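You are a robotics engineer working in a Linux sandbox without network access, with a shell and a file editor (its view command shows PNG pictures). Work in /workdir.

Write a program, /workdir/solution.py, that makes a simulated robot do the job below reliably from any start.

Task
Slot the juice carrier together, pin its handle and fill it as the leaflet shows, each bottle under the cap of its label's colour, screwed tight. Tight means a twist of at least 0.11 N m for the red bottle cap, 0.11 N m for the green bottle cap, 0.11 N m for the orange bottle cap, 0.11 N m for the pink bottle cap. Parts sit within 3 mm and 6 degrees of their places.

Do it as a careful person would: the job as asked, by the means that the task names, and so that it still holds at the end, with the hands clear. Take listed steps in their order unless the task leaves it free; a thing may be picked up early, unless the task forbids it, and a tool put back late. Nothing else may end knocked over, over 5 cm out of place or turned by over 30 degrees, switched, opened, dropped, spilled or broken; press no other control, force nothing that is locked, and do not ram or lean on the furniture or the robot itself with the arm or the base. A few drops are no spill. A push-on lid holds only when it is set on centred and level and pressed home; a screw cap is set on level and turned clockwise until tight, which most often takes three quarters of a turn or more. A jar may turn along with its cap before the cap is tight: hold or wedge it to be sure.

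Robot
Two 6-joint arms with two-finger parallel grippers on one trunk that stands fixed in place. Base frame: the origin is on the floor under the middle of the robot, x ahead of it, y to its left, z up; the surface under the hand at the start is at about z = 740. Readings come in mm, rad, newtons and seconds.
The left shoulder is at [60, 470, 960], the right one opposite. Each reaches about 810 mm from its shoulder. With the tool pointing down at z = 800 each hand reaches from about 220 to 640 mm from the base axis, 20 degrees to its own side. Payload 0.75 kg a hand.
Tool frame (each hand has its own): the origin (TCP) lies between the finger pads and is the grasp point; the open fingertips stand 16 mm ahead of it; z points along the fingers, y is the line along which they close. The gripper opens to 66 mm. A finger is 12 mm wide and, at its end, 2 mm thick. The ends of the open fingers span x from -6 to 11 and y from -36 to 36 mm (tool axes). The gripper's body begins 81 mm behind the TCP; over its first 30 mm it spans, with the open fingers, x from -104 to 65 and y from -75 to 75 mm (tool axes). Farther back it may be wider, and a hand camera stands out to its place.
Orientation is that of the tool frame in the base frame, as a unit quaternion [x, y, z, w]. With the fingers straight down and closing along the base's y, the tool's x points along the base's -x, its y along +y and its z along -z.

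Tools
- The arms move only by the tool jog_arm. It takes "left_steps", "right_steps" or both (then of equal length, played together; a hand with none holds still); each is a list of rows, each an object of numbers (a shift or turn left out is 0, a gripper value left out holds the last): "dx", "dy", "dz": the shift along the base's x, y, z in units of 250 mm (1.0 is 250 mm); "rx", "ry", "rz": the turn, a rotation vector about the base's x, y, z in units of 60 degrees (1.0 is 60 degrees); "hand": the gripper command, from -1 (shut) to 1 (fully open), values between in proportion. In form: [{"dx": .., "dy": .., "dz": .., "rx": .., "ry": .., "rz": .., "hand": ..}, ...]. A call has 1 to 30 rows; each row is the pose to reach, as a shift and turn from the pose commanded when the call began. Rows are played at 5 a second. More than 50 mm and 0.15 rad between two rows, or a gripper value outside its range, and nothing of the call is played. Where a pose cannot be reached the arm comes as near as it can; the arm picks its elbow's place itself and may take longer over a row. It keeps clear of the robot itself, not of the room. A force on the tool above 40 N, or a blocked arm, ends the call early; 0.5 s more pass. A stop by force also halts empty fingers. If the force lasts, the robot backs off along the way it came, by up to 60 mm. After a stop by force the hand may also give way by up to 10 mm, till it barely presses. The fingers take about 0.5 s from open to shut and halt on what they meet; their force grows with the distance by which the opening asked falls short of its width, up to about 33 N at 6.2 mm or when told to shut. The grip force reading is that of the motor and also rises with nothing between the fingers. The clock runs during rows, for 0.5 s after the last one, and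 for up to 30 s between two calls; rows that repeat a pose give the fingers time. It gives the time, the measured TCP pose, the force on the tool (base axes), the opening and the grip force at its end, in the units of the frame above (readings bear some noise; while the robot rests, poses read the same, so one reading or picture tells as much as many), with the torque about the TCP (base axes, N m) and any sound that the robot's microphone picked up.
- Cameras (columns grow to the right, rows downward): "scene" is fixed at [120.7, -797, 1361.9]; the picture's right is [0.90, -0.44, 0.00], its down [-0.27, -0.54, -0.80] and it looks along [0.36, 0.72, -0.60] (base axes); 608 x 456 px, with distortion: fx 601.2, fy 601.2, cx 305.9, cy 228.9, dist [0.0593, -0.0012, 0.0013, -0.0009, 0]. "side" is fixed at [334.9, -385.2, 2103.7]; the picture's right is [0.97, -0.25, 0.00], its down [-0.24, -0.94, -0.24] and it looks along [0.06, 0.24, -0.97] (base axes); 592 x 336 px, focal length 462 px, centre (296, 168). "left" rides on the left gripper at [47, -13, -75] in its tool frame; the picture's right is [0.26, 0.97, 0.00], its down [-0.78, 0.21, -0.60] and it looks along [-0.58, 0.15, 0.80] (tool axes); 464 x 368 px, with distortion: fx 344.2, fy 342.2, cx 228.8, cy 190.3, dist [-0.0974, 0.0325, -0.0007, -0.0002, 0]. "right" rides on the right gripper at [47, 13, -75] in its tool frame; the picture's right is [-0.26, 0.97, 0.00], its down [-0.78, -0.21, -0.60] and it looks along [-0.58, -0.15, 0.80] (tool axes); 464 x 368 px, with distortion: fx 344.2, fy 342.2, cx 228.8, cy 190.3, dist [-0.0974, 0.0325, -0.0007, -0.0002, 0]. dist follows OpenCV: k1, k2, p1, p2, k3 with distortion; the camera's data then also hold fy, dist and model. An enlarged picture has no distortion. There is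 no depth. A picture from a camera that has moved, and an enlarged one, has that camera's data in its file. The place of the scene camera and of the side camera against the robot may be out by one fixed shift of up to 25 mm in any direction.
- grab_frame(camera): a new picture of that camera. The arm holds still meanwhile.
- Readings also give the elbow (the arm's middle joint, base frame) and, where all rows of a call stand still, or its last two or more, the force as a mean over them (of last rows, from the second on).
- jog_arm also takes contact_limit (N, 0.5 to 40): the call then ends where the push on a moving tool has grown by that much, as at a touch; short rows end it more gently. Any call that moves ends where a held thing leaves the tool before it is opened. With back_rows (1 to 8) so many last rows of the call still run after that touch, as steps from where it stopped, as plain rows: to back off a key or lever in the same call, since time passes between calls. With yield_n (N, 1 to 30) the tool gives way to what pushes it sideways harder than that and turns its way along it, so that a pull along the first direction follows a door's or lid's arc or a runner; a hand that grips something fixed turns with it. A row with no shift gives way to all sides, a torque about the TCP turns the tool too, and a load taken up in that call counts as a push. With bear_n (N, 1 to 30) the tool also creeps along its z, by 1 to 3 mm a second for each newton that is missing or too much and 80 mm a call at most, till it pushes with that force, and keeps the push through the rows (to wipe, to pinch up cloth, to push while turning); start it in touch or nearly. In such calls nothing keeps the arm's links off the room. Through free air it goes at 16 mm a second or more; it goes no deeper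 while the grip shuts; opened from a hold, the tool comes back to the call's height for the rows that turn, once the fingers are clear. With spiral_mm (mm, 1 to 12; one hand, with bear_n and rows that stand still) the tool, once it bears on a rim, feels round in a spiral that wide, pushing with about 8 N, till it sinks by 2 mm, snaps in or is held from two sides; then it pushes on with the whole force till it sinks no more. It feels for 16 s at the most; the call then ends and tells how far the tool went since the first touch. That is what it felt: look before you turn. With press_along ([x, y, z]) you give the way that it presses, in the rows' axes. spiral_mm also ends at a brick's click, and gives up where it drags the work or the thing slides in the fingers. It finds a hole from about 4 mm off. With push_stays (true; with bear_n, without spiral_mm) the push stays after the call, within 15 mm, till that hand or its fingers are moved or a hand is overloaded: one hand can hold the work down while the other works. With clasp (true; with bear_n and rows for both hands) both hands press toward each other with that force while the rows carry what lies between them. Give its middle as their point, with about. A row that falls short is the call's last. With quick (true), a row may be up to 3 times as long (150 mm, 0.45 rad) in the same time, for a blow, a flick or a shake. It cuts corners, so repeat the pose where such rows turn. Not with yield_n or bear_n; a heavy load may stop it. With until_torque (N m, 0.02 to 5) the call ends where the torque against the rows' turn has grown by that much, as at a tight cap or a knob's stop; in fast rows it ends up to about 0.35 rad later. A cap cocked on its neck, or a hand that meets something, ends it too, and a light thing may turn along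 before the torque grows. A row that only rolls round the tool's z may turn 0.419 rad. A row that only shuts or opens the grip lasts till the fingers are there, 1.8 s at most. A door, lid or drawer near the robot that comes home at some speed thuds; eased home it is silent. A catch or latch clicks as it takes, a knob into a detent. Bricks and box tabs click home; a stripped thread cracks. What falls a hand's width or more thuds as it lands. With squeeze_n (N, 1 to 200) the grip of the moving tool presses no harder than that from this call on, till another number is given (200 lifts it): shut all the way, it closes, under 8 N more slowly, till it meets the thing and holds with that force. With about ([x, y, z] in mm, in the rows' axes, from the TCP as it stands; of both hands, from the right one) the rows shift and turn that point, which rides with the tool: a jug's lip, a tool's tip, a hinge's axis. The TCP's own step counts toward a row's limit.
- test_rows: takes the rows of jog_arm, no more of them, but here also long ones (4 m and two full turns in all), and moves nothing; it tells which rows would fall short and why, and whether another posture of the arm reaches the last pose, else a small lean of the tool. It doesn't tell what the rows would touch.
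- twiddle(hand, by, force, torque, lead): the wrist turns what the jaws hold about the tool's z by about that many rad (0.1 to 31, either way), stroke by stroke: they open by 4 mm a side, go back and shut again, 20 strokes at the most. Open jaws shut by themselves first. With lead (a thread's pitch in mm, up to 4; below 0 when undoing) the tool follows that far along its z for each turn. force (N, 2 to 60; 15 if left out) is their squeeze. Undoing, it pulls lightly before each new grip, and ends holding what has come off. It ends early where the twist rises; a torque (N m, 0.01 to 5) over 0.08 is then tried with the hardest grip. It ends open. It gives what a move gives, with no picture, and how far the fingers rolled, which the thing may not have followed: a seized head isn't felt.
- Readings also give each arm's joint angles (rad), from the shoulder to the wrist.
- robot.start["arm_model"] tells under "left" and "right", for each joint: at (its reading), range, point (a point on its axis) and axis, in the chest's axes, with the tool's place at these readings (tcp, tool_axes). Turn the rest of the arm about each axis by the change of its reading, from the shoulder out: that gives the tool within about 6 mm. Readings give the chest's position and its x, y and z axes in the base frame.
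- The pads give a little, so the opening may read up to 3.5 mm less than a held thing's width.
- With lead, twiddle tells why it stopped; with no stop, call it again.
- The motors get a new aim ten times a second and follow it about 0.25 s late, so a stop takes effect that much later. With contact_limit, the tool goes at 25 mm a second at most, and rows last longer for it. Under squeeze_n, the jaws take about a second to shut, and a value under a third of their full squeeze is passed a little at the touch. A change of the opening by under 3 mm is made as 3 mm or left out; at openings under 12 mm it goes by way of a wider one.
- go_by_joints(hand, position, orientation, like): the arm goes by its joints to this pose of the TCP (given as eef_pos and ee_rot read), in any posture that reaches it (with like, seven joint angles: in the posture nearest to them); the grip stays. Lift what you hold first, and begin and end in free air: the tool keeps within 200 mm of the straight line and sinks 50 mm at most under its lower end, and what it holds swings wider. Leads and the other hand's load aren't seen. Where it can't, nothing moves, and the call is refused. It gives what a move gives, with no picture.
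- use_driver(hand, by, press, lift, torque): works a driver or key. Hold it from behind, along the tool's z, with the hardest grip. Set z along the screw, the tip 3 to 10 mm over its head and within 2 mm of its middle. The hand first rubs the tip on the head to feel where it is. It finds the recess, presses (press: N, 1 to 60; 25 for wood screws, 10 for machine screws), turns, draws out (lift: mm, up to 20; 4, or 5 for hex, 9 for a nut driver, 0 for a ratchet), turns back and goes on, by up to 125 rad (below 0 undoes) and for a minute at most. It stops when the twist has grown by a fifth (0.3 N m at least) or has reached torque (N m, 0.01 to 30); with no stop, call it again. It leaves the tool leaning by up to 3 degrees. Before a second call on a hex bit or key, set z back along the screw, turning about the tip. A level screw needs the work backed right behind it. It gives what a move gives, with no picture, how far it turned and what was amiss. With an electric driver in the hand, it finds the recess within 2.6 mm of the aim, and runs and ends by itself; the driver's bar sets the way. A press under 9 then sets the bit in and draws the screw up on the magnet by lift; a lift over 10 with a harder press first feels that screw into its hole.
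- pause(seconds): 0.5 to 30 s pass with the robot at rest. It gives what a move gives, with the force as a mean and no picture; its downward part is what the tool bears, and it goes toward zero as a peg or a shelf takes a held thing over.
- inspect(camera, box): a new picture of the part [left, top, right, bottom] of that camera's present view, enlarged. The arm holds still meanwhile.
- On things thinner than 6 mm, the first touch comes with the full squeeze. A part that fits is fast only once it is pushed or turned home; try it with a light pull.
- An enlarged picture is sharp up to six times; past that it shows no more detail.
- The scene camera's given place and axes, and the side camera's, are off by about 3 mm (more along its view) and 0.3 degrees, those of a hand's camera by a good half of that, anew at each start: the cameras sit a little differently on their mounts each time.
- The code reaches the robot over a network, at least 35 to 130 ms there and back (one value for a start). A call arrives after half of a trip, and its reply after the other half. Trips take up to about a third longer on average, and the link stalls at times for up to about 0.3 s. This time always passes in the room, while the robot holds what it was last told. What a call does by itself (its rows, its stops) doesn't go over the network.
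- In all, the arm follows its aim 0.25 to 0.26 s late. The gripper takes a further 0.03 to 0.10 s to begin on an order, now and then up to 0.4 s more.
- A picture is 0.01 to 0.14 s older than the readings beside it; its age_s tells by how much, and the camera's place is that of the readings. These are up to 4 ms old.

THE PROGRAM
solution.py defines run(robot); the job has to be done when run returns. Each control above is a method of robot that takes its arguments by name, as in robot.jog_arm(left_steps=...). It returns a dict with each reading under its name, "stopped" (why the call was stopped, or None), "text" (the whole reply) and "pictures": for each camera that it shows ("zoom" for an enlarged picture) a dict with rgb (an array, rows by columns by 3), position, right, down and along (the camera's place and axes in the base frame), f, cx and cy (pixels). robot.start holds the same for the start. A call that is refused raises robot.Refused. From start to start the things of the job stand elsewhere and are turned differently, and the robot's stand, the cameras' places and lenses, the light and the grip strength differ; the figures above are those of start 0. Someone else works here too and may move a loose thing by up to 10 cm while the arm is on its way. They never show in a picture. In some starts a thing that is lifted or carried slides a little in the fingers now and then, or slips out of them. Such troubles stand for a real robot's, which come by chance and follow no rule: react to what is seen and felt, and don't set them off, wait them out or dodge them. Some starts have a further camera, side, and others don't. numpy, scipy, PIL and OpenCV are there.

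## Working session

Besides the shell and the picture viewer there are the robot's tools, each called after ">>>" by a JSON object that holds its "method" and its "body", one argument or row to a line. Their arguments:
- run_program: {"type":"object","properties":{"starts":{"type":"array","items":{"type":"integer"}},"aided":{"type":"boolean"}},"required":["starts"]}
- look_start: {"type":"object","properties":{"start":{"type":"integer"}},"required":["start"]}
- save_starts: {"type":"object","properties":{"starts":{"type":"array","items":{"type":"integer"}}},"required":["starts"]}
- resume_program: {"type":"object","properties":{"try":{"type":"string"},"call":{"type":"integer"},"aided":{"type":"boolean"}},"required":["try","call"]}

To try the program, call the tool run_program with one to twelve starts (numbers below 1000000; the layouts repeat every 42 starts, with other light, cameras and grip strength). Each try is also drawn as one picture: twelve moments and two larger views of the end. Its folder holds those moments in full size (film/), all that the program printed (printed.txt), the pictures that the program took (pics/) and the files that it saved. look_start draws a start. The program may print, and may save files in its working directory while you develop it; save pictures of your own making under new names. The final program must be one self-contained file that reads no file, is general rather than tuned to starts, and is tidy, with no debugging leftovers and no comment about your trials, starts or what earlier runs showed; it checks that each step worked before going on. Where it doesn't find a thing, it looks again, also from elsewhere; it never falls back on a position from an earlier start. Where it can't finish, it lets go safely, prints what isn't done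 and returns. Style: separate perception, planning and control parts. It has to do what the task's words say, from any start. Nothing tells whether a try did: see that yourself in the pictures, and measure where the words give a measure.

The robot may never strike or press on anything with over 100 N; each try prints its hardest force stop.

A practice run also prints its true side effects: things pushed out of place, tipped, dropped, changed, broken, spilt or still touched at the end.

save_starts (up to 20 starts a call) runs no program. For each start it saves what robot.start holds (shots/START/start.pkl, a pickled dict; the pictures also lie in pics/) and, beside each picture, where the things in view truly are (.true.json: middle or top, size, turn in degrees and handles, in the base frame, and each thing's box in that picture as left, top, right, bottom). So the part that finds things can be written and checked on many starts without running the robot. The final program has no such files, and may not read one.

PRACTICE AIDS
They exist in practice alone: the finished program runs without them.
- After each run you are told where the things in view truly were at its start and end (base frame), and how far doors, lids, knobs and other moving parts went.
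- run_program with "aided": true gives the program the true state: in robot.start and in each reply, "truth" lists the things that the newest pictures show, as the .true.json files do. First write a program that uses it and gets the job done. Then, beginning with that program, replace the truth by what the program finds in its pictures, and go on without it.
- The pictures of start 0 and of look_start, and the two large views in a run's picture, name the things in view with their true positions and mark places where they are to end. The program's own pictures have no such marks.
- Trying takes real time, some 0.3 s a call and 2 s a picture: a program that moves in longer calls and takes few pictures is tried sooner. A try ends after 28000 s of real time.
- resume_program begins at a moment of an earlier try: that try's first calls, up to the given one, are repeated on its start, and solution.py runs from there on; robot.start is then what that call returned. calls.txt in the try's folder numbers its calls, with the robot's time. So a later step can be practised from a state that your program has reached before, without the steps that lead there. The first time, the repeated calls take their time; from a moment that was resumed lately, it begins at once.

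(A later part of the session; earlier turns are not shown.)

```bash
cd /workdir && sed -n 1,340p src/e_plan.py
```

```text
from d_find import *
# ======================================================================== planning

PAD = 2.0               # tool x of the middle of the finger pads
TIP = 16.0              # tool z of the fingertips
APPROACH = 45.0         # length of the last straight stretch to a grasp
ROOM = 5.0              # what the hand keeps between itself and loose things
BLOCKED = 4.0           # cost of having to move a loose thing out of the way
THICKNESS = {'cross': 6, 'side': 6, 'handle': 6, 'pin': 16, 'bottle': 26, 'cap': 30, 'floor': 2 * FORK_Y}


class Scene:
    """What stands on the table, as last seen."""

    def __init__(self, things, front, left):
        self.things, self.front, self.left = things, front, left
        # Only as far as the things of the job stand is the table known to be bare.
        self.right = min(thing.T[1, 3] for thing in things if thing.kind not in ('stranger', 'leaflet')) - 20
        self.carrier = things[0]
        self.cargo = []

    def only(self, things):
        """The same table with other things on it."""
        scene = copy.copy(self)
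        scene.things = things
        return scene

    def all(self, *kinds):
        return [thing for thing in self.things if thing.kind in kinds]

    def fixed(self, but=()):
        return solids([thing for thing in self.things if not thing.loose], but)

    def loose(self, but=()):
        return [thing for thing in self.things if thing.loose and thing not in but]

    def solids(self, but=()):
        return solids(self.things, but)

    def move_carrier(self, T):
        for thing in self.cargo:
            thing.T = T @ inv(self.carrier.T) @ thing.T
        self.carrier.T = T

    def move(self, thing, T):
        if thing is self.carrier:
            self.move_carrier(T)
        thing.T = T

    def load(self, thing):
        """Notes that a thing is now in the carrier and goes where that goes."""
        thing.loose = False
        self.cargo.append(thing)

    def unload(self, thing):
        thing.loose = thing.kind in LOOSE
        self.cargo = [other for other in self.cargo if other is not thing]

    def build_in(self, thing, place):
        """Makes a thing that is home a part of the carrier."""
        self.things.remove(thing)
        self.cargo.remove(thing)
        self.carrier.shape = self.carrier.shape.plus(thing.shape, place)

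    def first(self, kind, colour=None):
        return next(thing for thing in self.things if (thing.kind, thing.colour) == (kind, colour))


def clearance(parts, poses, obstacles, enough=20.0):
    """Least distance from obstacles of solids that ride at each of the poses, up to enough."""
    shape, poses = poses.shape[:-2], poses.reshape(-1, 4, 4)
    R, p = poses[:, :3, :3], poses[:, :3, 3]
    least = np.full(len(poses), float(enough))
    for part in parts:
        centres = R @ part.centre + p
        for obstacle in obstacles:
            near = np.flatnonzero((obstacle.distance(centres) < part.radius + enough) & (least > -3))
            if not len(near):
                continue
            normals = obstacle.planes[:, :3] @ R[near]
            offsets = (p[near] @ obstacle.planes[:, :3].T + obstacle.planes[:, 3])[..., None]
            close = (normals @ part.corners.T + offsets).min(2).max(1) < least[near]
            near, normals, offsets = near[close], normals[close], offsets[close]
            edges = (normals @ part.points.T + offsets).max(1).min(1) - part.growth
            corners = part.distance((obstacle.corners - p[near, None]) @ R[near]).min(1) - obstacle.growth
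            least[near] = np.minimum(least[near], np.minimum(edges, corners))
    return least.reshape(shape)


def height_of(parts, poses):
    """How far the lowest corner of the solids is above the table."""
    return np.min([(poses[..., 2, :3] @ part.corners.T).min(-1) - part.growth for part in parts], 0) \
        + poses[..., 2, 3] - TABLE


def risk(chain, poses, width, fixed, loose):
    """Cost of having the gripper at each pose: strain, narrow gaps, and loose things in the way."""
    parts = gripper(width)
    cost = np.where(height_of(parts, poses) > 1, chain.strain(poses), np.inf)
    ok = np.isfinite(cost)
    room, elbow_room = clearance(parts, poses[ok], fixed, 12), clearance(parts, poses[ok], loose, 15)
    cost[ok] += np.where(room > -1, 2 * np.exp(-room / 2.5), np.inf) + BLOCKED * np.exp((ROOM - elbow_room).clip(None, 0) / 2.5)
    return cost


def in_the_way(sweeps, things):
    """The things that the hand comes too near to; a sweep is an opening of the fingers and a row of tool poses."""
    return [thing for thing in things
            if any(clearance(gripper(width), poses, thing.hulls(), ROOM).min() < ROOM for width, poses in sweeps)]


def swept_by(sweeps):
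    return [hull.moved(T) for width, poses in sweeps for hull in gripper(width) for T in poses[::max(2, len(poses) // 4)]]


def grip_at(point, tilt, flip, beyond, azimuth=0.0):
    """Tool pose, in a thing's frame, with the pads on a point and the fingertips somewhat beyond it."""
    return shift(point) @ pointing(azimuth, tilt * DEG, flip * np.pi) @ shift(-PAD, 0, beyond - TIP)


def grips(kind):
    """The ways to hold a kind of thing, and their costs.  The fingers close along the thing's y."""
    points, tilts, beyond = {
        'cross': ([(s, 0, WALL - 9) for s in (-26, 26)], (0, 10, 20, 30, 40), 9),
        'side': ([(s, 0, WALL - 7) for s in (-32, -25, -18)], (0, 15, 25, 30, 35, 40), 7),
        'handle': ([(s, 0, HANDLE_TOP - 9) for s in (-22, 0)], (0, 15, 30, 45), 12),
        'pin': ([(0, 0, 2)], (-30, -15, 0, 15, 30, 45), 5),
        'bottle': ([(0, 0, BOTTLE_TOP - 7)], (0, 12, 20, 28, 36, 45), 6),
        'cap': ([(0, 0, 9)], (0, 12, 20, 28, 36, 45), 5)}[kind]
    options = list(itertools.product(points, tilts, (0, 1)))
    return (np.array([grip_at(point, tilt, flip, beyond) for point, tilt, flip in options]),
            np.array([(tilt / 42) ** 2 + (point[0] / 70) ** 2 + .15 * flip for point, tilt, flip in options]))


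def likenesses(kind):
    """The turns about its upright axis that leave a thing the same."""
    count = 16 if kind in ROUND else 1 if kind == 'pin' else 2
    return np.array([spin(Z * 2 * np.pi * k / count) for k in range(count)])


class Berth:
    """Where a thing is to go and the way there.

    Stations are (distance, pose of the thing against its goal), from the goal outward.
    The thing may be let go at the first few of them.  Nearer than the mouth, it may touch.
    """

    def __init__(self, goals, stations, stops=1, mouth=0.0, costs=0.0):
        self.goals, self.costs = np.reshape(goals, (-1, 4, 4)), np.ravel(costs)
        self.distances, self.offsets = np.array([d for d, _ in stations]), np.array([T for _, T in stations])
        self.stops, self.mouth = stops, mouth
        self.grips = None           # the only grips that will do, where it matters

    @staticmethod
    def from_above(goals, heights, **options):
        return Berth(goals, [(height, shift(0, 0, height)) for height in heights], **options)

    def offset(self, distance):
        k = np.clip(np.searchsorted(self.distances, distance) - 1, 0, len(self.distances) - 2)
        near, far = self.distances[k:k + 2]
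        return between(self.offsets[k], self.offsets[k + 1], (distance - near) / (far - near))


def berth_for(kind, host, place):
    """The berth of a part at its place in the carrier, or of a cap on its bottle."""
    goal = host @ place
    if kind == 'pin':
        goal = goal @ shift(-PIN_SHORT, 0, 0) @ rolled(place, PIN_ROLL)
        berth = Berth(goal, [(d, shift(-d, 0, 0)) for d in (0, 7, 14, 23)], mouth=PIN_SHAFT - PIN_SHORT)
        berth.grips = PIN_GRIP[None], np.zeros(1)
        return berth
    mouth = 8 if kind in ('cross', 'cap') else WALL
    heights = {'side': (0, 6, 12, 17, 30, 45)}.get(kind, (0, mouth / 2, mouth)) + (mouth + 13,)
    return Berth.from_above(goal, heights, stops=4 if kind == 'side' else 1, mouth=mouth)


Transfer = collections.namedtuple('Transfer', 'cost side grip likeness opening lean goal turn short sweeps')


def approaches(kind):
    """Openings of the fingers round a thing, sideways leans that keep them off its neighbours, and their costs."""
    plain = [(THICKNESS[kind] + play, 0.0, cost) for play, cost in ((16, 0), (10, .15), (6, .4))]
    leans = {'side': [(12, 6, .7)], 'pin': [(28, 12, .8), (28, 24, 1.4)]}.get(kind, [])
    return plain + [(width, way * lean * DEG, cost) for width, lean, cost in leans for way in (-1, 1)]


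def leaning(kind, angle):
    """A lean of the hand about the upper edge of a side board, or about a pin."""
    if kind == 'pin':
        return shift(0, 0, 7 * abs(angle)) @ spin(X * angle)
    return shift(0, 0, WALL - 10) @ spin(X * angle) @ shift(0, 0, 10 - WALL)


def pick_path(tools):
    return np.array([tools @ shift(0, 0, -back) for back in (0, 15, 30, APPROACH)] + [shift(0, 0, 25) @ tools])


def pick_costs(scene, chain, thing, holds):
    """For each likeness of a thing and each grip: the cost of taking it, and the approach for that."""
    frames = (thing.T @ likenesses(thing.kind))[:, None]
    fixed, loose = scene.fixed([thing]), solids(scene.loose([thing]))
    costs = np.array([risk(chain, pick_path(frames @ leaning(thing.kind, lean) @ holds), width, fixed, loose).max(0)
                      + extra for width, lean, extra in approaches(thing.kind)])
    return costs.min(0), costs.argmin(0)


def ease(scene, chains, thing):
    """The least cost of taking a thing."""
    holds, costs = grips(thing.kind)
    return min((pick_costs(scene, chain, thing, holds)[0] + costs).min() for chain in chains.values())


def plan_transfer(scene, chains, thing, berth, held=None):
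    """The best way to take a thing to a berth in one grip, which may be one that holds it already; or None."""
    holds, hold_costs = berth.grips or grips(thing.kind) if held is None else (held[None], np.zeros(1))
    turns = likenesses(thing.kind)
    stations = (berth.goals[:, None] @ berth.offsets[:, None, None] @ turns).reshape(len(berth.offsets), -1, 4, 4)
    goal_costs = np.repeat(berth.costs + np.zeros(len(berth.goals)), len(turns))
    release = THICKNESS[thing.kind] + 6
    fixed, loose = scene.fixed([thing]), scene.loose([thing])
    best = None
    for side, chain in chains.items():
        picks, ways = pick_costs(scene, chain, thing, holds) if held is None else np.zeros((2, 1, 1), int)
        for g in np.argsort(picks.min(0) + hold_costs):
            k = picks[:, g].argmin()
            if not picks[k, g] + hold_costs[g] < (best.cost if best else np.inf):
                break
            path = stations @ holds[g]
            carrying = risk(chain, path, THICKNESS[thing.kind], fixed, solids(loose))
            costs = np.maximum(np.maximum.accumulate(carrying[::-1])[::-1][:berth.stops],
                               risk(chain, pick_path(path[:berth.stops])[:3], release, fixed, solids(loose)).max(0))
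            costs = costs + .05 * berth.distances[:berth.stops, None] + goal_costs
            stop, j = np.unravel_index(costs.argmin(), costs.shape)
            cost = picks[k, g] + hold_costs[g] + costs[stop, j]
            if cost < (best.cost if best else np.inf):
                opening, lean, _ = approaches(thing.kind)[ways[k, g]]
                tool = thing.T @ turns[k] @ leaning(thing.kind, lean) @ holds[g]
                sweeps = [(opening, pick_path(tool)), (release, path[stop:, j]), (release, pick_path(path[stop, j]))]
                best = Transfer(cost, side, holds[g], turns[k], opening, lean, berth.goals[j // len(turns)],
                                turns[j % len(turns)], berth.distances[stop], sweeps)
    return best


def plan_parking(scene, chains, thing, takers, keep_out=(), sweeps=(), grip=None, count=10):
    """A berth on free parts of the table from where one of the takers can fetch a thing with ease."""
    is_pin = thing.kind == 'pin'
    places = grid((scene.front + 40, 700), (scene.right, scene.left - 45), 14, np.arange(12 if is_pin else 1) * np.pi / 6)
    poses = np.array([flat(*place, TABLE + 8 * is_pin) for place in places])
    middles = (poses @ [12 * is_pin, 0, 0, 1])[:, :3]
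    room = np.full(len(places), np.inf)
    for hulls, spare in [(keep_out, 10)] + [(other.hulls(), 18) for other in scene.things if other is not thing]:
        for hull in hulls:
            tall = 18 * (hull.corners[:, 2].max() > TABLE + 45) + 10 * (thing.kind == 'bottle')
            for z in (10, 45):
                room = np.minimum(room, hull.distance(middles * [1, 1, 0] + (TABLE + z) * Z) - 20 - spare - tall)
    for hull in swept_by(sweeps):
        for z in np.arange(10, thing.shape.corners[:, 2].max() + 15, 20):
            room = np.minimum(room, hull.distance(middles * [1, 1, 0] + (TABLE + z) * Z) - 38)
    places, poses, middles, room = (values[room > 0] for values in (places, poses, middles, room))
    holds, turns = grips(thing.kind)[0], likenesses(thing.kind)[::2]
    fixed, loose = scene.fixed([thing]) + list(keep_out), solids(scene.loose([thing]))
    givers = [(chain, holds[np.isfinite(pick_costs(scene, chain, thing, holds)[0]).any(0)]) for chain in chains.values()]
    giving = np.min([chain.strain(poses[:, None, None] @ turns[::2, None] @ usable[::3]).min((1, 2), initial=np.inf)
                     for chain, usable in givers], 0)
    tools = poses[:, None] @ turns @ (holds[4] if grip is None else grip)
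    taking = np.min([chains[side].strain(tools).min(1) for side in takers], 0)
    costs = giving + taking + np.exp(-room / 20) + np.linalg.norm(middles - thing.T[:3, 3], axis=1) / 600
    rows = np.argsort(costs)[:min(400, np.isfinite(costs).sum())]
    costs[rows] += np.min([risk(chains[side], tools[rows], THICKNESS[thing.kind] + 10, fixed, loose).min(1)
                           for side in takers], 0) - taking[rows]
    found = peaks(places[rows], 1 / costs[rows], 0, 20, count)
    goals = [flat(*place, TABLE + 8 * is_pin) for place, _ in found]
    return goals and Berth.from_above(goals, (0, 15, 35), costs=[1 / score for _, score in found])


Reach = collections.namedtuple('Reach', 'cost side choice sweeps')


def plan_reach(scene, chains, paths, widths, costs, but=()):
    """The best of several ways, each a row of tool poses with the fingers that wide, and its arm; or None."""
    fixed, loose, best = scene.fixed(but), scene.loose(but), None
    for side, chain in chains.items():
        totals = costs + np.max([risk(chain, paths[:, k], width, fixed, solids(loose))
                                 for k, width in enumerate(widths)], 0)
        if totals.min() < (best.cost if best else np.inf):
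            best = Reach(totals.min(), side, totals.argmin(), [(max(widths), paths[totals.argmin()])])
    return best


def tap_paths(board):
    """Ways to bring the shut fingertips down on the higher end of a board."""
    x = 26 * np.sign(board.T[2, 0] + 1e-9) * (board.kind == 'cross' or abs(board.T[2, 0]) > DEG)
    top = apply(board.T, [x, 0, HANDLE_TOP if board.kind == 'handle' else WALL])
    options = list(itertools.product((-1, 1), (0, 15, 30), (0, 1)))
    tools = np.array([grip_at(top, tilt, flip, 0, yaw_of(board.T) + way * np.pi / 2) for way, tilt, flip in options])
    return (np.array([[shift(0, 0, height) @ tool for height in (40, 15, 0)] for tool in tools]),
            np.array([(tilt / 25) ** 2 for _, tilt, _ in options]))


# ------------------------------------------------------------------------ pins

PIN_SHORT = 13.0        # how far a pin still sticks out when the hand lets it go
PIN_ROLL = 19 * DEG     # the roll that keeps the fingers clear of the boards meanwhile
PIN_GRIP = grip_at((-2, 0, 3), 10, 0, 5)
PIN_SPAN = 2 * FORK_Y + PIN_HEAD        # over the fork and the head of a pin that is home
SQUEEZES = [(20, 0), (30, 0), (42, 0), (30, 1), (42, 1)]       # tilt and flip of the tool


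def rolled(place, angle):
    """A roll of a pin that leans the hand on it away from the middle of the carrier."""
    return spin(X * np.sign(place[0, 3]) * angle)


def squeezing(place, choice, middle, above):
    """Tool pose against the carrier with the fingers astride fork and pin, their tips above its axis."""
    tilt, flip = SQUEEZES[choice]
    return grip_at((place[0, 3], middle, PIN_Z), tilt, flip, -above, np.pi * (place[0, 3] > 0))


def squeeze_paths(place):
    """Ways to squeeze a pin home, against the carrier: paths, widths and costs."""
    paths = [[squeezing(place, choice, middle, above) for middle, above in ((-18, APPROACH), (-18, 20), (-18, 0), (-10, 4))]
             for choice in range(len(SQUEEZES))]
    return np.array(paths), (66, 66, 66, 52), np.array([(tilt / 45) ** 2 + .15 * flip for tilt, flip in SQUEEZES])


def square_paths(place):
    """The way to roll a pin that is home by its head, against the carrier: paths, widths and costs."""
    path = [place @ rolled(place, roll) @ grip_at((-2, 0, 3), 10, 0, 3) @ shift(0, 0, -back)
            for roll, back in ((PIN_ROLL, APPROACH), (PIN_ROLL, 15), (PIN_ROLL, 0), (2 * DEG, 0), (2 * DEG, 20))]
    return np.array([path]), (24, 24, 24, 17, 17), np.zeros(1)


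# ------------------------------------------------------------------------ caps

Stroke = collections.namedtuple('Stroke', 'cost side rim top start sweep')
CAP_SET = BOTTLE_TOP - 8        # height of a cap's rim above its bottle's foot when it is set on
CAP_DOWN = BOTTLE_TOP - 10      # and when it is screwed down
THREAD = 2.75 / (2 * np.pi)     # mm that it sinks per rad
RIM_OPENING, TOP_OPENING = 37.0, 22.0
```

```bash
cd /workdir && sed -n 341,662p src/e_plan.py
```

```text
def rim_grip(tilt, flip):
    return grip_at((0, 0, 8), tilt, flip, 8)


def top_grip(tilt, flip):
    """The lower corners of the fingertips on a cap's top."""
    return grip_at((4, 0, CAP_TOP + 6 * np.sin(tilt * DEG)), tilt, flip, 0)


def plan_strokes(scene, chains, bottle, cap):
    """The grips and the clockwise sweep with which a cap is best screwed down in its cell, or None."""
    step = 5 * DEG
    yaws = np.arange(72) * -step
    frames = np.array([flat(*bottle.T[:2, 3], yaw, bottle.T[2, 3] + CAP_DOWN) for yaw in yaws])
    fixed, loose = scene.fixed([bottle, cap]), solids(scene.loose([bottle, cap]))
    best = None
    for side, tilt, flip in itertools.product(chains, (16, 22, 28, 34), (0, 1)):
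        tools = frames @ rim_grip(tilt, flip)
        costs = np.maximum(risk(chains[side], tools, RIM_OPENING, fixed, loose),
                           chains[side].strain(tools @ shift(0, 0, -APPROACH)))
        rolls = chains[side].solve(tools)[:, 5]
        for length in range(4, 15):
            windows = (np.arange(72)[:, None] + np.arange(length + 1)) % 72
            total = costs[windows].max(1) + 12 / length + (tilt / 35) ** 2 + .2 * flip
            total[~(np.ptp(rolls[windows], axis=1) < 2.5)] = np.inf
            if total.min() < (best.cost if best else np.inf):
                best = Stroke(total.min(), side, rim_grip(tilt, flip), top_grip(tilt, flip), yaws[total.argmin()],
                              length * step)
    return best


# ------------------------------------------------------------------------ where to work

def job_cost(scene, chains, sites, options):
    """For each site, the least cost of a job; an option is (side, tool poses against the carrier, cost)."""
    best = np.full(len(sites), np.inf)
    corners = np.vstack([hull.corners for hull in PALM])
    walls = [thing.hulls()[0] for thing in scene.all('stand', 'leaflet')]
    for side, tools, cost in sorted(options, key=lambda option: option[2]):
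        rows = np.flatnonzero(best > cost + .05)
        costs = cost + chains[side].strain(sites[rows, None] @ tools).max(1)
        rows, costs = rows[costs < best[rows]], costs[costs < best[rows]]
        points = np.vstack([apply(T, corners) for T in tools]) @ sites[rows, :3, :3].swapaxes(1, 2)
        room = np.min([wall.distance(points + sites[rows, None, :3, 3]).min(1) for wall in walls], 0)
        best[rows] = np.minimum(best[rows], costs + np.where(room > 4, 2 * np.exp(-room / 8), np.inf))
    return best


def board_options(scene, chains, board, place):
    holds, costs = grips(board.kind)
    berth = berth_for(board.kind, np.eye(4), place)
    options = []
    for side, chain in chains.items():
        picks = pick_costs(scene, chain, board, holds)[0].min(0) + costs
        options += [(side, berth.goals[0] @ turn @ berth.offsets[[0, -1]] @ holds[g], picks[g] - picks.min())
                    for g in np.argsort(picks)[:10] if np.isfinite(picks[g]) for turn in likenesses(board.kind)]
    return options


def fetching(scene, chains, side, thing):
    """Cost of getting a thing into one hand, to which the other one may have to pass it."""
    grip = PIN_GRIP if thing.kind == 'pin' else grips(thing.kind)[0][6]
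    tools = pick_path(thing.T @ likenesses(thing.kind) @ grip)
    if not thing.loose or np.isfinite(chains[side].strain(tools).max(0)).any():
        return 0.0
    return .8 if plan_parking(scene, chains, thing, [side], grip=grip, count=1) else 3.0


def pin_options(scene, chains, place):
    """The three jobs at a pin: starting it, squeezing it home, and rolling it square."""
    berth = berth_for('pin', np.eye(4), place)
    jobs = [[(side, berth.goals[0] @ berth.offsets[[0, -1]] @ PIN_GRIP,
              min(fetching(scene, chains, side, pin) for pin in scene.all('pin'))) for side in SIDES]]
    for paths, _, costs in (squeeze_paths(place), square_paths(place)):
        jobs.append([(side, path[[0, -2]], cost - costs.min()) for side in SIDES for path, cost in zip(paths, costs)])
    return jobs


def cell_options(scene, chains, colour):
    """The job at a cell: the ends of a stroke on its cap."""
    options = []
    for side in chains:
        handed = sum(fetching(scene, chains, side, scene.first(kind, colour)) for kind in ROUND)
        for tilt, flip in itertools.product((22, 34), (0, 1)):
            ends = [CELLS[colour] @ flat(0, 0, yaw * DEG, CAP_SET + up) @ rim_grip(tilt, flip)
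                    for yaw, up in ((-24, 0), (24, 0), (0, 60))]
            options.append((side, np.array(ends), handed + (tilt - 22) / 25 + .2 * flip))
    return options


def jobs_ahead(scene, chains):
    """What is left to do at the carrier, in groups of jobs that are done at one site."""
    boards, groups = scene.all(*BOARDS), []
    if boards:
        things, jobs = [thing for thing in scene.things if not thing.loose], []
        for board, (_, place) in zip(boards, BOARD_PLACES[-len(boards):]):
            if board not in scene.cargo:
                jobs.append(board_options(scene.only(things), chains, board, place))
            things.remove(board)
        groups.append(jobs)
    groups += [pin_options(scene, chains, place) for place in PIN_PLACES[2 - len(scene.all('pin')):]]
    return groups + [[cell_options(scene, chains, colour) for colour in CELLS]]


def footprint(margin):
    return [block((-102 - margin, 102 + margin), (-68 - margin, 68 + margin), (0, 60), 12)]


def site_room(scene, sites):
    """Distance of the carrier at each site from the things that have to stay and from the table's edges."""
    corners = footprint(0)[0].corners @ sites[..., :3, :3].swapaxes(-1, -2) + sites[..., None, :3, 3]
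    edges = np.minimum(corners[..., 0].min(-1) - scene.front, scene.left - corners[..., 1].max(-1))
    return np.minimum(edges, clearance(footprint(0), sites, solids(scene.all('rack', 'leaflet', 'stranger')), 30))


def crowding(scene, sites, margin):
    """For each loose thing, at which sites it would be in the way."""
    return {thing: clearance(footprint(0), sites, thing.hulls(), 80) < (margin if thing.kind == 'bottle' else 10)
            for thing in scene.loose()}


def trapped(scene, chains, site):
    """The loose things that would be hard to take beside the finished carrier at a site."""
    bare = scene.only(scene.all('rack', 'leaflet', 'stranger', 'stand'))
    beside = scene.only(bare.things + [Thing('carrier', site)])
    near = [thing for thing in scene.loose() if clearance(footprint(0), site, thing.hulls(), 90) < 90]
    return [thing for thing in near if ease(beside, chains, thing) > ease(bare, chains, thing) + 1.2]


def rank_sites(scene, chains, now, later, margin, leave=False, count=8):
    """Some sites for the carrier, the best first; the present one is among them unless it has to be left.

    The jobs of now have to be within reach.  Each group of later jobs had better be, or it costs another move.
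    """
    here = scene.carrier.T
    places = grid((scene.front + 75, 560), (-260, 200), 16, yaw_of(here) + np.arange(24) * 15 * DEG)
    sites = np.array([flat(*place) for place in places])
    sites = np.concatenate([[here], sites[site_room(scene, sites) > 13]])
    costs = np.zeros(len(sites))
    for options in now:
        costs += job_cost(scene, chains, sites, options)
        sites, costs = sites[np.isfinite(costs)], costs[np.isfinite(costs)]
    for group in later:
        extra = np.minimum(sum(job_cost(scene, chains, sites, options) for options in group), 99)
        costs += np.minimum(extra - extra.min(initial=.6 * len(group)), 1.5)
    shifts = np.linalg.norm(sites[:, :3, 3] - here[:3, 3], axis=1)
    turns = np.abs(wrap(np.arctan2(sites[:, 1, 0], sites[:, 0, 0]) - yaw_of(here)))
    moves = 1.3 + shifts / 250 + turns / 1.5 + .7 * sum(crowding(scene, sites, margin).values())
    costs += np.where(shifts + turns > 1e-6, moves, 0)
    ranking = []
    for k in np.argsort(costs):
        if len(ranking) < count and not any(alike(sites[k], site, 30, 20) for site, _ in ranking + [(here, 0)] * leave):
            ranking.append((sites[k], costs[k]))
    stuck = {thing: .7 if np.isfinite(ease(scene, chains, thing)) else 5 for thing in scene.loose()}
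    ranking.sort(key=lambda entry: entry[1] + sum(stuck[thing] for thing in trapped(scene, chains, entry[0])))
    return [site for site, _ in ranking]


Drag = collections.namedtuple('Drag', 'cost side grip opening sites blockers sweeps')


def carrier_grips(scene):
    """Grips on the handle once that is in, or else on a fork: poses against the carrier, costs, and opening."""
    if scene.all('handle'):
        options = list(itertools.product((-FORK_X, FORK_X), range(4), (0, 20, 35, 48), (0, 1)))
        holds = np.array([grip_at((x, 0, FORK_TOP - 11), tilt, flip, 9, k * np.pi / 2) for x, k, tilt, flip in options])
        costs, width = np.array([(tilt / 50) ** 2 + .2 * (k % 2) + .15 * flip for _, k, tilt, flip in options]), 38
    else:
        holds, costs = grips('handle')
        holds, costs = np.concatenate(HANDLE_PLACE @ likenesses('handle')[:, None] @ holds), np.tile(costs, 2)
        width = 20
    room = clearance(gripper(width), pick_path(scene.carrier.T @ holds)[:4], solids([scene.carrier] + scene.cargo))
    return holds[room.min(0) > 1], costs[room.min(0) > 1], width


def drag_ways(here, site):
    """Ways over the table from one site to another, each as poses at most 12 mm and 6 degrees apart."""
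    start = np.r_[here[:2, 3], yaw_of(here)]
    change = np.r_[site[:2, 3] - here[:2, 3], wrap(yaw_of(site) - yaw_of(here))]
    detours = [(0, 0)] + [(r * np.cos(a), r * np.sin(a)) for r in (35, 70) for a in np.arange(8) * np.pi / 4]
    for (first, last), detour in itertools.product(((.5, .5), (0, 0), (1, 1), (.2, .8)), detours):
        vias = [start + np.r_[change[:2] * share + detour, change[2] * turned]
                for share, turned in ((first, .5 * (first == .5)), (last, 1 - .5 * (first == .5)))]
        corners = [start] + vias + [start + change]
        legs = [np.linspace(a, b, int(np.ceil(np.abs((b - a) / [9, 9, .1]).max())) + 1)[1:]
                for a, b in zip(corners, corners[1:])]
        yield np.array([flat(*place) for place in np.vstack([[start]] + legs)])


def plan_drag(scene, chains, site, margin):
    """A drag of the carrier to a site, or as far towards it as one grip goes; None where there is no way."""
    holds, hold_costs, width = carrier_grips(scene)
    ways = []
    for sites in drag_ways(scene.carrier.T, site):
        room = site_room(scene, sites)
        if (room > np.minimum(room[0] - 1 + np.arange(len(sites)), 9)).all():
            passing, ending = crowding(scene, sites, 14), crowding(scene, site, margin)
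            blockers = [thing for thing in passing if passing[thing].any() or ending[thing]]
            ways.append((len(sites) / 25 + .7 * len(blockers), sites, blockers))
    best = None
    fixed, loose = scene.fixed([scene.carrier] + scene.cargo), scene.loose()
    for way_cost, sites, blockers in sorted(ways, key=lambda way: way[0])[:4 * bool(len(holds))]:
        rest = [thing for thing in loose if thing not in blockers]
        for side, chain in chains.items():
            tools = sites[:, None] @ holds
            costs = risk(chain, tools, width, fixed, solids(rest))
            costs[0] = risk(chain, pick_path(tools[0]), width, fixed, solids(rest)).max(0)
            costs[1:][~(np.abs(np.diff(chain.solve(tools), axis=0)).max(-1) < .5)] = np.inf
            undone = 1 - np.arange(len(sites)) / max(len(sites) - 1, 1)
            costs = np.maximum.accumulate(costs) + hold_costs + way_cost + (2 * (undone > 0) + 6 * undone)[:, None]
            costs[:min(4, len(sites) - 1)] = np.inf
            end, g = np.unravel_index(costs.argmin(), costs.shape)
            if costs[end, g] < (best.cost if best else np.inf):
                sweeps = [(width, pick_path(tools[0, g])), (width, tools[:end + 1, g])]
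                best = Drag(costs[end, g], side, holds[g], width, sites[:end + 1], blockers + in_the_way(sweeps, rest), sweeps)
    return best


# ------------------------------------------------------------------------ routes and viewpoints

def raised(chain, q, height):
    """Joints with the tool higher up, and nearer to the shoulder if need be."""
    T = chain.tool(q)
    inward = unit((chain.shoulder - T[:3, 3]) * [1, 1, 0])
    for back in (0, 20, 45, 80):
        higher = shift(Z * height + inward * back) @ T
        if np.isfinite(chain.strain(higher)) and np.abs(chain.solve(higher) - q).max() < 1.2:
            return chain.solve(higher)
    return q


def joint_line(chain, a, b, step):
    """Joint angles from a (left out) to b, with the tool moving by about a step or less between them."""
    sweep = np.abs(b - a) @ [450, 450, 400, 150, 200, 100]
    tools = [chain.tool(q) for q in np.linspace(a, b, int(sweep / 150) + 2)]
    longest = max(max(gap(A, B), 260 * np.linalg.norm(untwist(inv(A) @ B)[3:])) for A, B in zip(tools, tools[1:]))
    return np.linspace(a, b, int(longest * (len(tools) - 1) / step) + 2)[1:]


def plan_route(chain, start, end, parts, obstacles, rest):
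    """Corners, in joint angles, of a way that keeps the solids of the hand clear; None if there is none."""
    lifts = [(0, 0), (30, 30), (70, 0), (0, 70), (70, 70), (130, 50), (50, 130), (130, 130), (200, 120), (120, 200)]
    ways = [[raised(chain, start, a), raised(chain, end, b)] for a, b in lifts]
    ways += [[raised(chain, start, h), raised(chain, (start + end) / 2, 2 * h), raised(chain, end, h)] for h in (50, 110)]
    ways += [[raised(chain, start, h), rest, raised(chain, end, h)] for h in (0, 70, 150)]
    best, best_slack = None, -12
    for vias in ways:
        corners = [start]
        for q in vias + [end]:
            if np.abs(q - corners[-1]).max() > 1e-6:
                corners.append(q)
        line = [start] + [q for a, b in zip(corners, corners[1:]) for q in joint_line(chain, a, b, 14)]
        poses = np.array([chain.tool(q) for q in line])
        room = np.minimum(clearance(parts, poses, obstacles, 22), height_of(parts, poses))
        travel = np.r_[0, np.cumsum(np.linalg.norm(np.diff(poses[:, :3, 3], axis=0), axis=1))]
        need = np.minimum(np.minimum(room[0] + .15 * travel, room[-1] + .15 * (travel[-1] - travel)) - 1.5, 20)
        slack = (room - need).min()
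        if slack >= 0:
            return corners[1:]
        if slack > best_slack and room.min() > min(room[0], room[-1], 5) - 2:
            best, best_slack = corners[1:], slack
    return best


def viewpoints(chain, target, distances, obstacles):
    """Tool poses, well within reach and clear of things, from which the hand's camera sees a point; their strain."""
    outward = np.arctan2(*(target - chain.shoulder)[1::-1])
    poses = np.array([chain.looking_at(target, outward + azimuth * DEG, tilt * DEG, distance, roll * DEG)
                      for azimuth in range(-100, 101, 20) for tilt in (-30, -12, 6, 24, 42)
                      for distance in distances for roll in (-45, 0, 45)])
    poses = poses[(chain.strain(poses) < .9) & (height_of(gripper(66), poses) > 45)]
    poses = poses[clearance(gripper(66), poses, obstacles, 35) >= 35]
    return poses, chain.strain(poses)


def plan_view(chain, target, points, radius, obstacles, sights=()):
    """The tool pose from which most of the points are seen, across the lines of sight that there are already."""
    poses, strain = viewpoints(chain, target, max(3.2 * radius, 200) * np.array([1, 1.35, 1.8]), obstacles)
    eyes = (poses @ chain.mount)[:, :3, 3]
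    near = [hull for hull in obstacles if hull.distance(target) < 450]
    worth = np.exp(-.4 * strain) * np.linalg.norm(eyes - target, axis=1) ** -.4
    for sight in sights:
        worth *= .25 + np.linalg.norm(np.cross(unit(target - eyes), sight), axis=1)
    best, best_worth = None, 0
    for k in np.argsort(-worth)[:120]:
        if worth[k] > best_worth:
            seen = worth[k] * np.mean(~hidden(points, eyes[k], near)) ** 1.5
            if seen > best_worth:
                best, best_worth = poses[k], seen
    return best


def plan_calibration(chain, target, count):
    """Joint angles, as unlike each other as can be, from which the hand's camera sees a point from well above."""
    poses, _ = viewpoints(chain, target, (290, 360, 430), [])
    poses = poses[(height_of(gripper(66), poses) > 185) & (poses[:, 0, 3] < 560)]
    joints, chosen = chain.solve(poses), []
    apart = -np.linalg.norm(joints - joints.mean(0), axis=1)
    while len(chosen) < min(count, len(joints)):
        chosen.append(joints[apart.argmax()])
        apart = np.min([np.linalg.norm((joints - q) * [2, 2, 1.5, 1, 1, .5], axis=1) for q in chosen], 0)
    return chosen


def takers_of(scene, chains, thing, berth):
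    """The arms that reach a berth."""
    holds = (berth.grips or grips(thing.kind))[0]
    tools = (berth.goals[0] @ berth.offsets[[0, -1], None] @ likenesses(thing.kind))[:, :, None] @ holds
    costs = {side: risk(chain, tools, THICKNESS[thing.kind], scene.fixed([thing]), []).max(0).min()
             for side, chain in chains.items()}
    return [side for side in chains if costs[side] < min(costs.values()) + 1]


def plan_rest(chain, eyes):
    """Joint angles of the folded arm that least hide the table from the fixed cameras."""
    points = np.c_[grid((250, 600), (-350, 300), 50)[:, :2], np.full(8 * 14, TABLE + 20)]
    postures = [np.array([waist, -.75, 2.26, 0, 1.41, 0]) for waist in (.4, 0, .8, -.5, 1.2, -1)]
    covered = [sum(hidden(points, eye, arm_solids(chain, q, 66)).sum() for eye in eyes) + 2 * k
               for k, q in enumerate(postures)]
    return postures[np.argmin(covered)]
```

```bash
cd /workdir && cat src/f_control.py src/z_dev.py
```

```text
from e_plan import *
# ======================================================================== control


class Trouble(Exception):
    """A step did not work out."""


class OutOfReach(Trouble):
    """A step cannot be done where the carrier stands."""


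class Missing(Trouble):
    """A thing is not where it should be."""

    def __init__(self, thing):
        super().__init__(f'the {thing} is not where it should be')
        self.thing = thing


class Link:
    """The robot and its latest readings."""

    def __init__(self, robot):
        self.robot, self.readings = robot, robot.start

    def ask(self, name, **arguments):
        try:
            return getattr(self.robot, name)(**arguments)
        except self.robot.Refused as refusal:
            raise Trouble(f'the robot refused {name}: {refusal}') from None

    def call(self, name, **arguments):
        self.readings = self.ask(name, **arguments)
        return self.readings

    def picture(self, camera, box=None):
        if box is None:
            return self.ask('grab_frame', camera=camera)['pictures'][camera]
        return self.ask('inspect', camera=camera, box=box)['pictures']['zoom']


class Arm:
    """Moves one arm.  Each joint's command leads its target by what sag and friction take away."""

    SAG = np.array([0, 2.6, 2.2, 11, 8, 0]) * 1e-3              # rad per N m of weight
    PLAY = np.array([1.5, 0, 0, 2.5, 3, 3]) * 1e-3              # rad lost to friction
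    PLAY_GAIN = np.array([0, 1.8, 1.7, 2, 2, 0]) * 1e-3         # and more of it per N m of weight
    SOFTNESS = np.array([4, 5.8, 5.8, 24, 13, 40]) * 1e-3       # rad per N m of load
    FINEST = np.array([.6, .7, .8, 1.5, 1.5, 3]) * 1e-3         # smaller moves are left out
    TRIFLE = np.array([2, 4, 4, 0, 0, 0]) * 1e-3                # smaller moves back are left to other joints

    def __init__(self, link, side, calibration):
        self.link, self.side, self.calibration = link, side, calibration
        self.learnt, self.heading, self.bias = np.zeros((2, 6)), np.zeros(6), np.zeros(6)
        self.target = self.aim = self.rest = self.q
        self.sent = NOMINAL[side].tool(self.aim)
        self.in_step = False                # whether the robot's own aim is known exactly
        self.held, self.in_hand, self.opening = None, None, self.width

    @property
    def chain(self):
        return self.calibration.chains[self.side]

    @property
    def q(self):
        return NOMINAL[self.side].joints_read(self.link.readings, self.side)

    @property
    def T(self):
        return self.chain.tool(self.q)

    @property
    def width(self):
        return self.link.readings[self.side + '_gripper_width']

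    @property
    def twist(self):
        """The moment about the tool's z, friction and all."""
        return self.link.readings[self.side + '_moment'] @ self.T[:3, 2]

    def holds(self, kind):
        """Whether the shut fingers are as far apart as such a thing keeps them."""
        return abs(self.width - THICKNESS[kind] + 1) < 3.5

    def lead(self, q):
        weight = self.chain.weight(q)
        learnt = self.learnt.mean(0) + self.heading * (self.learnt[1] - self.learnt[0]) / 2
        return self.bias - self.SAG * weight + self.heading * (self.PLAY + self.PLAY_GAIN * np.abs(weight)) + learnt

    def jump(self, q):
        """Goes through free air by the robot's own planning, after which its aim is known."""
        aim = q - self.SAG * self.chain.weight(q) + self.learnt.mean(0)
        T = NOMINAL[self.side].tool(aim)
        self.link.call('go_by_joints', hand=self.side, position=T[:3, 3].tolist(),
                       orientation=Rotation.from_matrix(T[:3, :3]).as_quat().tolist(), like=np.insert(q, 2, 0).tolist())
        self.heading, self.bias = np.zeros(6), np.zeros(6)
        self.target, self.aim, self.sent, self.in_step = q, aim, T, True

    def send(self, poses, opening=None, **options):
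        """Plays commanded poses; returns why the robot stopped, if it did."""
        path = []
        for A, B in zip([self.sent] + poses, poses):
            count = int(max(gap(A, B) / 48, np.linalg.norm(untwist(inv(A) @ B)[3:]) / .145)) + 1
            path += [between(A, B, (k + 1) / count) for k in range(count)]
        hand = {} if opening is None else {'hand': float(np.clip(opening / 33 - 1, -1, 1))}
        self.opening = self.opening if opening is None else opening
        for first in range(0, len(path), 30):
            rows = [np.r_[(T[:3, 3] - self.sent[:3, 3]) / 250, rotvec(T[:3, :3] @ self.sent[:3, :3].T) / (60 * DEG)]
                    for T in path[first:first + 30]]
            rows = [dict(zip(('dx', 'dy', 'dz', 'rx', 'ry', 'rz'), row.tolist()), **hand) for row in rows]
            reply = self.link.call('jog_arm', **{self.side + '_steps': rows}, **options)
            self.sent = path[first + len(rows) - 1]
            if reply['stopped']:
                self.target = self.aim = self.q
                self.sent, self.in_step = NOMINAL[self.side].tool(self.aim), False
                self.heading, self.bias = np.zeros(6), .85 * self.SAG * self.chain.weight(self.aim)
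            if self.held and opening is None and not self.holds(self.held.kind):
                lost, self.held = self.held, None
                raise Missing(lost)
            if reply['stopped']:
                return reply['stopped']
        return None

    @property
    def focus(self):
        """The point that matters most, against the tool: the fingertips, or the leading end of what they hold."""
        if not self.held:
            return shift(PAD, 0, TIP - 6)
        return self.in_hand @ shift((PIN_HEAD / 2 + PIN_SHAFT) * (self.held.kind == 'pin'), 0, 0)

    def miss(self, T):
        """How far the focus is from where a tool pose would have it."""
        return (self.T @ self.focus - T @ self.focus)[:3, 3]

    def sparing(self, at, q):
        """Joint angles that do for q without turning a heavy joint back by a trifle, which it does badly."""
        change, frozen = q - at, np.zeros(6, bool)
        for _ in range(3):
            stuck = (change * self.heading < 0) & (np.abs(change) < self.TRIFLE)
            if not stuck.any():
                break
            frozen |= stuck
            J = self.chain.jacobian(q, (self.chain.tool(q) @ self.focus)[:3, 3]) * np.repeat([1, 70], 3)[:, None]
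            change = np.zeros(6)
            change[~frozen] = np.linalg.lstsq(J[:, ~frozen], J @ (q - at), rcond=None)[0]
        return at + change

    def follow(self, joints, free=True, push=0.0, exact=False, **options):
        """Goes through joint angles.  In free air the arm learns from where it ends; in touch it may push."""
        if not np.isfinite(joints).all():
            raise Trouble('a pose is out of reach')
        start = at = self.q if free else self.target
        poses = []
        for q, force in zip(joints, np.zeros((len(joints), 3)) + push):
            q = q if exact else self.sparing(at, q)
            moves = np.abs(q - at) > self.FINEST
            at, self.heading = np.where(moves, q, at), np.where(moves, np.sign(q - at), self.heading)
            self.aim = np.where(moves, q + self.lead(q), self.aim)
            load = self.chain.jacobian(q)[:3].T @ force / 1000
            poses.append(NOMINAL[self.side].tool(self.aim + self.SOFTNESS * load))
        self.target = at
        stopped = self.send(poses, **options)
        if free and not stopped:
            q = self.q
            miss = self.aim - q - self.lead(q)
            share = np.where((q - start) * self.heading > .0015, .7, miss * self.heading > 0)
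            self.learnt[(self.heading > 0).astype(int), np.arange(6)] += share * miss
            self.learnt = self.learnt.clip(-.02, .02)
        return stopped

    def travel(self, corners, step):
        """Goes along straight lines in joint space and slows down towards the end."""
        line = [self.q]
        for q in corners:
            line += list(joint_line(self.chain, line[-1], q, step))
        ending = [line[-1] + share * (line[-2] - line[-1]) for share in (.45, .15, 0, 0)]
        return self.follow(line[1:-1] + ending)

    def glide(self, T, step=10.0, free=True, **options):
        """Goes along a straight line to a tool pose."""
        start = self.T if free else self.chain.tool(self.target)
        count = int(max(gap(start, T), 200 * np.linalg.norm(untwist(inv(start) @ T)[3:])) / step) + 1
        poses = np.array([between(start, T, min(k / count, 1)) for k in range(1, count + 2)])
        return self.follow(self.chain.solve(poses), free, **options)

    def settle(self, T, tolerance=.7, tries=3, across=None):
        """Corrects the pose till the focus is within a tolerance, or only across a direction."""
        for _ in range(tries):
            miss = self.miss(T) if across is None else np.cross(self.miss(T), across)
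            if np.linalg.norm(miss) < tolerance and np.linalg.norm(untwist(inv(T) @ self.T)[3:]) < .9 * DEG:
                break
            self.glide(T)

    def grip(self, opening, squeeze=200):
        return self.send([self.sent] * 3, opening, squeeze_n=squeeze)


class Eyes:
    """Takes pictures and works out where their cameras were and what of the robot they show."""

    def __init__(self, link, arms, calibration):
        self.link, self.arms, self.calibration = link, arms, calibration
        self.wide = {camera: View(picture, camera) for camera, picture in link.readings['pictures'].items()
                     if camera in ('scene', 'side')}

    def posture(self):
        return {side: (arm.q, arm.width) for side, arm in self.arms.items()}

    def place(self, view):
        view.T = self.calibration.camera_pose(view.camera, view.given, view.joints)
        view.doubt = spread(0, 0) if view.camera in SIDES else spread(1.2, .05)
        view.blockers = []
        for side, (q, width) in view.posture.items():
            chain = self.calibration.chains[side]
            if side == view.camera:
                view.blockers += [finger.moved(chain.tool(q)).grown(1) for finger in fingers(width)]
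            else:
                view.blockers += [hull.grown(1.5) for hull in arm_solids(chain, q, width)]
        return view

    def snap(self, camera, box=None):
        view = View(self.link.picture(camera, box), camera, self.arms[camera].q if camera in SIDES else None)
        view.posture = self.posture()
        if camera in self.wide:
            if box is None:
                self.wide[camera] = view
            view.white = self.wide[camera].balance()
        return self.place(view)

    def overview(self):
        return [self.snap(camera) for camera in list(self.wide)]

    def close_ups(self, points, others=(), margin=12.0):
        """Enlarged pictures of points, from each fixed camera that sees a fair part of them."""
        views = []
        for camera, wide in self.wide.items():
            wide.posture = self.posture()
            if self.place(wide).sees(points, others).mean() > .15:
                pixels = wide.pixels(points)
                low, high = pixels.min(0), pixels.max(0)
                half = (high - low) / 2 + margin * wide.scale(points.mean(0))
                half = wide.size * np.clip((half / wide.size).max(), 1 / 12, .5)
                middle = np.clip((low + high) / 2, half, wide.size - half)
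                views.append(self.snap(camera, [int(v) for v in np.r_[middle - half, middle + half]]))
        return views
from h_job import *
import pickle,sys,types,time,io,base64,zlib,traceback
np.set_printoptions(precision=1,suppress=True,linewidth=250)
DEV={'n':0,'k':0,'t':0,'truth':{}}
def fmt(a):
    if isinstance(a,np.ndarray) and a.shape==(6,): return '[%.1f %.1f %.1f | %.1f %.1f %.1f]'%(*a[:3],*(a[3:]/DEG))
    if isinstance(a,(float,np.floating)): return '%.2f'%a
    if isinstance(a,tuple): return '('+' '.join(map(fmt,a))+')'
    return str(a)
def note(*a): log(*map(fmt,a))
def log(*a,**k):
    with open('log.txt','a') as f: print(*a,file=f)
def dump(job,tag,views,fits,before,**kw):
    DEV['k']+=1;ims=[]
    note('#%d c%d'%(DEV['k'],DEV['n']),tag,'+'.join(v.camera for v in views),*[x for f,b in zip(fits,before) for x in ('m%.2f/%d'%(f.match,f.count),untwist(inv(b)@f.T),'sd',np.sqrt(np.diag(f.covariance))[:3])],*[x for k,v in kw.items() for x in (k,v)])
    for v in views:
        im=np.ascontiguousarray(v.rgb[:,:,::-1]);im=cv2.resize(im,None,fx=640/im.shape[1],fy=640/im.shape[1],interpolation=cv2.INTER_CUBIC);k=640/v.rgb.shape[1];im=(255*(im/255)**.75).astype(np.uint8)
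        for i,f in enumerate(fits):
            m=v.marks(f.shape,f.T,[h.moved(g.T) for g in fits if g is not f for h in g.shape.hulls])
            for u in v.pixels(apply(f.T,m[:,:3])): cv2.circle(im,tuple(np.round((u+.5)*k-.5).astype(int).tolist()),1,[(0,255,0),(255,255,0),(255,0,255)][i%3],-1)
        ims.append(np.pad(im,((0,max(0,510-len(im))),(0,0),(0,0)))[:510])
    cv2.imwrite('d%03d.jpg'%DEV['k'],np.hstack(ims),[1,88])
FRUIT={'red':'pomegranate','green':'apple','orange':'orange juice','pink':'raspberry'}
def spy_cap(job,arm,tag):
    if not DEV['truth']: return
    if 'rim' in tag or 'nudged' in tag: return
    if 'view' not in tag: job.link.picture('scene')
    tr=lambda name: ([v for k,v in DEV['truth'].items() if name in k]+[None])[0]
    c,b,f=tr(DEV['colour']+' bottle cap'),tr(FRUIT[DEV['colour']]),tr('floor');C=flat(*f['centre'][:2],f['yaw']*DEG)
    o=apply(inv(C),b['centre'])[:2];o=np.abs(o)-26
    note('  TRUE',tag,'| off',o,'byaw',b['yaw'],b['tilt'],*(('cap z',c['centre'][2],c['tilt'],'yaw',c['yaw'],'rel',wrap(c['yaw']-b['yaw'],360)) if c else ()))
class Spy:
    def __init__(s,r): s.r=r;s.start=r.start;s.Refused=r.Refused
    def __getattr__(s,name):
        def call(**kw):
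            DEV['n']+=1;r=getattr(s.r,name)(**kw);DEV['t']=r.get('time_s',DEV['t'])
            if name not in('grab_frame','inspect'):
                extra=[l for l in r['text'].split('\n') if l and not l.startswith(('left_','right_','chest','time_s','left joints','right joints','stops so'))]
                if extra or r['stopped']: log('   !c%d'%DEV['n'],name,r['stopped'],extra)
            for t in r.get('truth') or []: DEV['truth'][t['name']]=t
            return r
        return call
class Pk(pickle.Pickler):
    def persistent_id(s,o):
        if isinstance(o,type) and globals().get(o.__name__) is o: return ('g',o.__name__)
        if isinstance(o,Spy): return ('r',)
        for k,v in SHAPES.items():
            if o is v: return ('s',k)
    def reducer_override(s,o):
        if type(o).__name__ in('View',):
            d=dict(o.__dict__,_directions=None,_hsv=None,_colours={},image=None,blockers=[]);return object.__new__,(type(o),),d
        return NotImplemented
class Un(pickle.Unpickler):
    def persistent_load(s,p): return globals()[p[1]] if p[0]=='g' else SHAPES[p[1]] if p[0]=='s' else DEV['spy']
def save(job,k):
    r=job.link.readings;job.link.readings={a:b for a,b in r.items() if a not in('pictures','arm_model')}
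    f=io.BytesIO();Pk(f).dump((job,k,DEV['n'],DEV['k']));open('ck%02d.bin'%k,'wb').write(zlib.compress(f.getvalue()));job.link.readings=r
def restore(b,spy=None):
    DEV['spy']=spy;r=Un(io.BytesIO(zlib.decompress(b))).load();job=r[0];job.__dict__.setdefault('tours',2)
    for a in job.arms.values(): a.__dict__.setdefault('opening',a.width)
    for t in job.scene.things if job.scene else []: t.__dict__.setdefault('home',t.T);t.__dict__.setdefault('bound_for',None)
    return r
def run(robot):
    spy=Spy(robot);first=0
    if CHECKPOINT: job,first,DEV['n'],DEV['k']=restore(base64.b64decode(CHECKPOINT),spy);job.scene.__dict__.setdefault('right',-420)
    else: job=Job(spy)
    t0=time.time()
    if 'experiment' in globals(): return experiment(job)
    for k,(description,step,*arguments) in enumerate(job.steps()):
        if k<first: continue
        if k>=LAST: break
        if k>first: save(job,k)
        log('== step',k,description,'call',DEV['n'],'t',DEV['t'],'real %.0f'%(time.time()-t0),flush=True)
        try: job.carry_out(step,*arguments)
        except Exception: log(traceback.format_exc());print('FAILED',description,traceback.format_exc().split('\n')[-2]);save(job,99);break
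    else: k+=1
    save(job,k if k==LAST or k==len(job.steps()) else 98);print('== end call',DEV['n'],'t',DEV['t'],'real %.0f'%(time.time()-t0))
```

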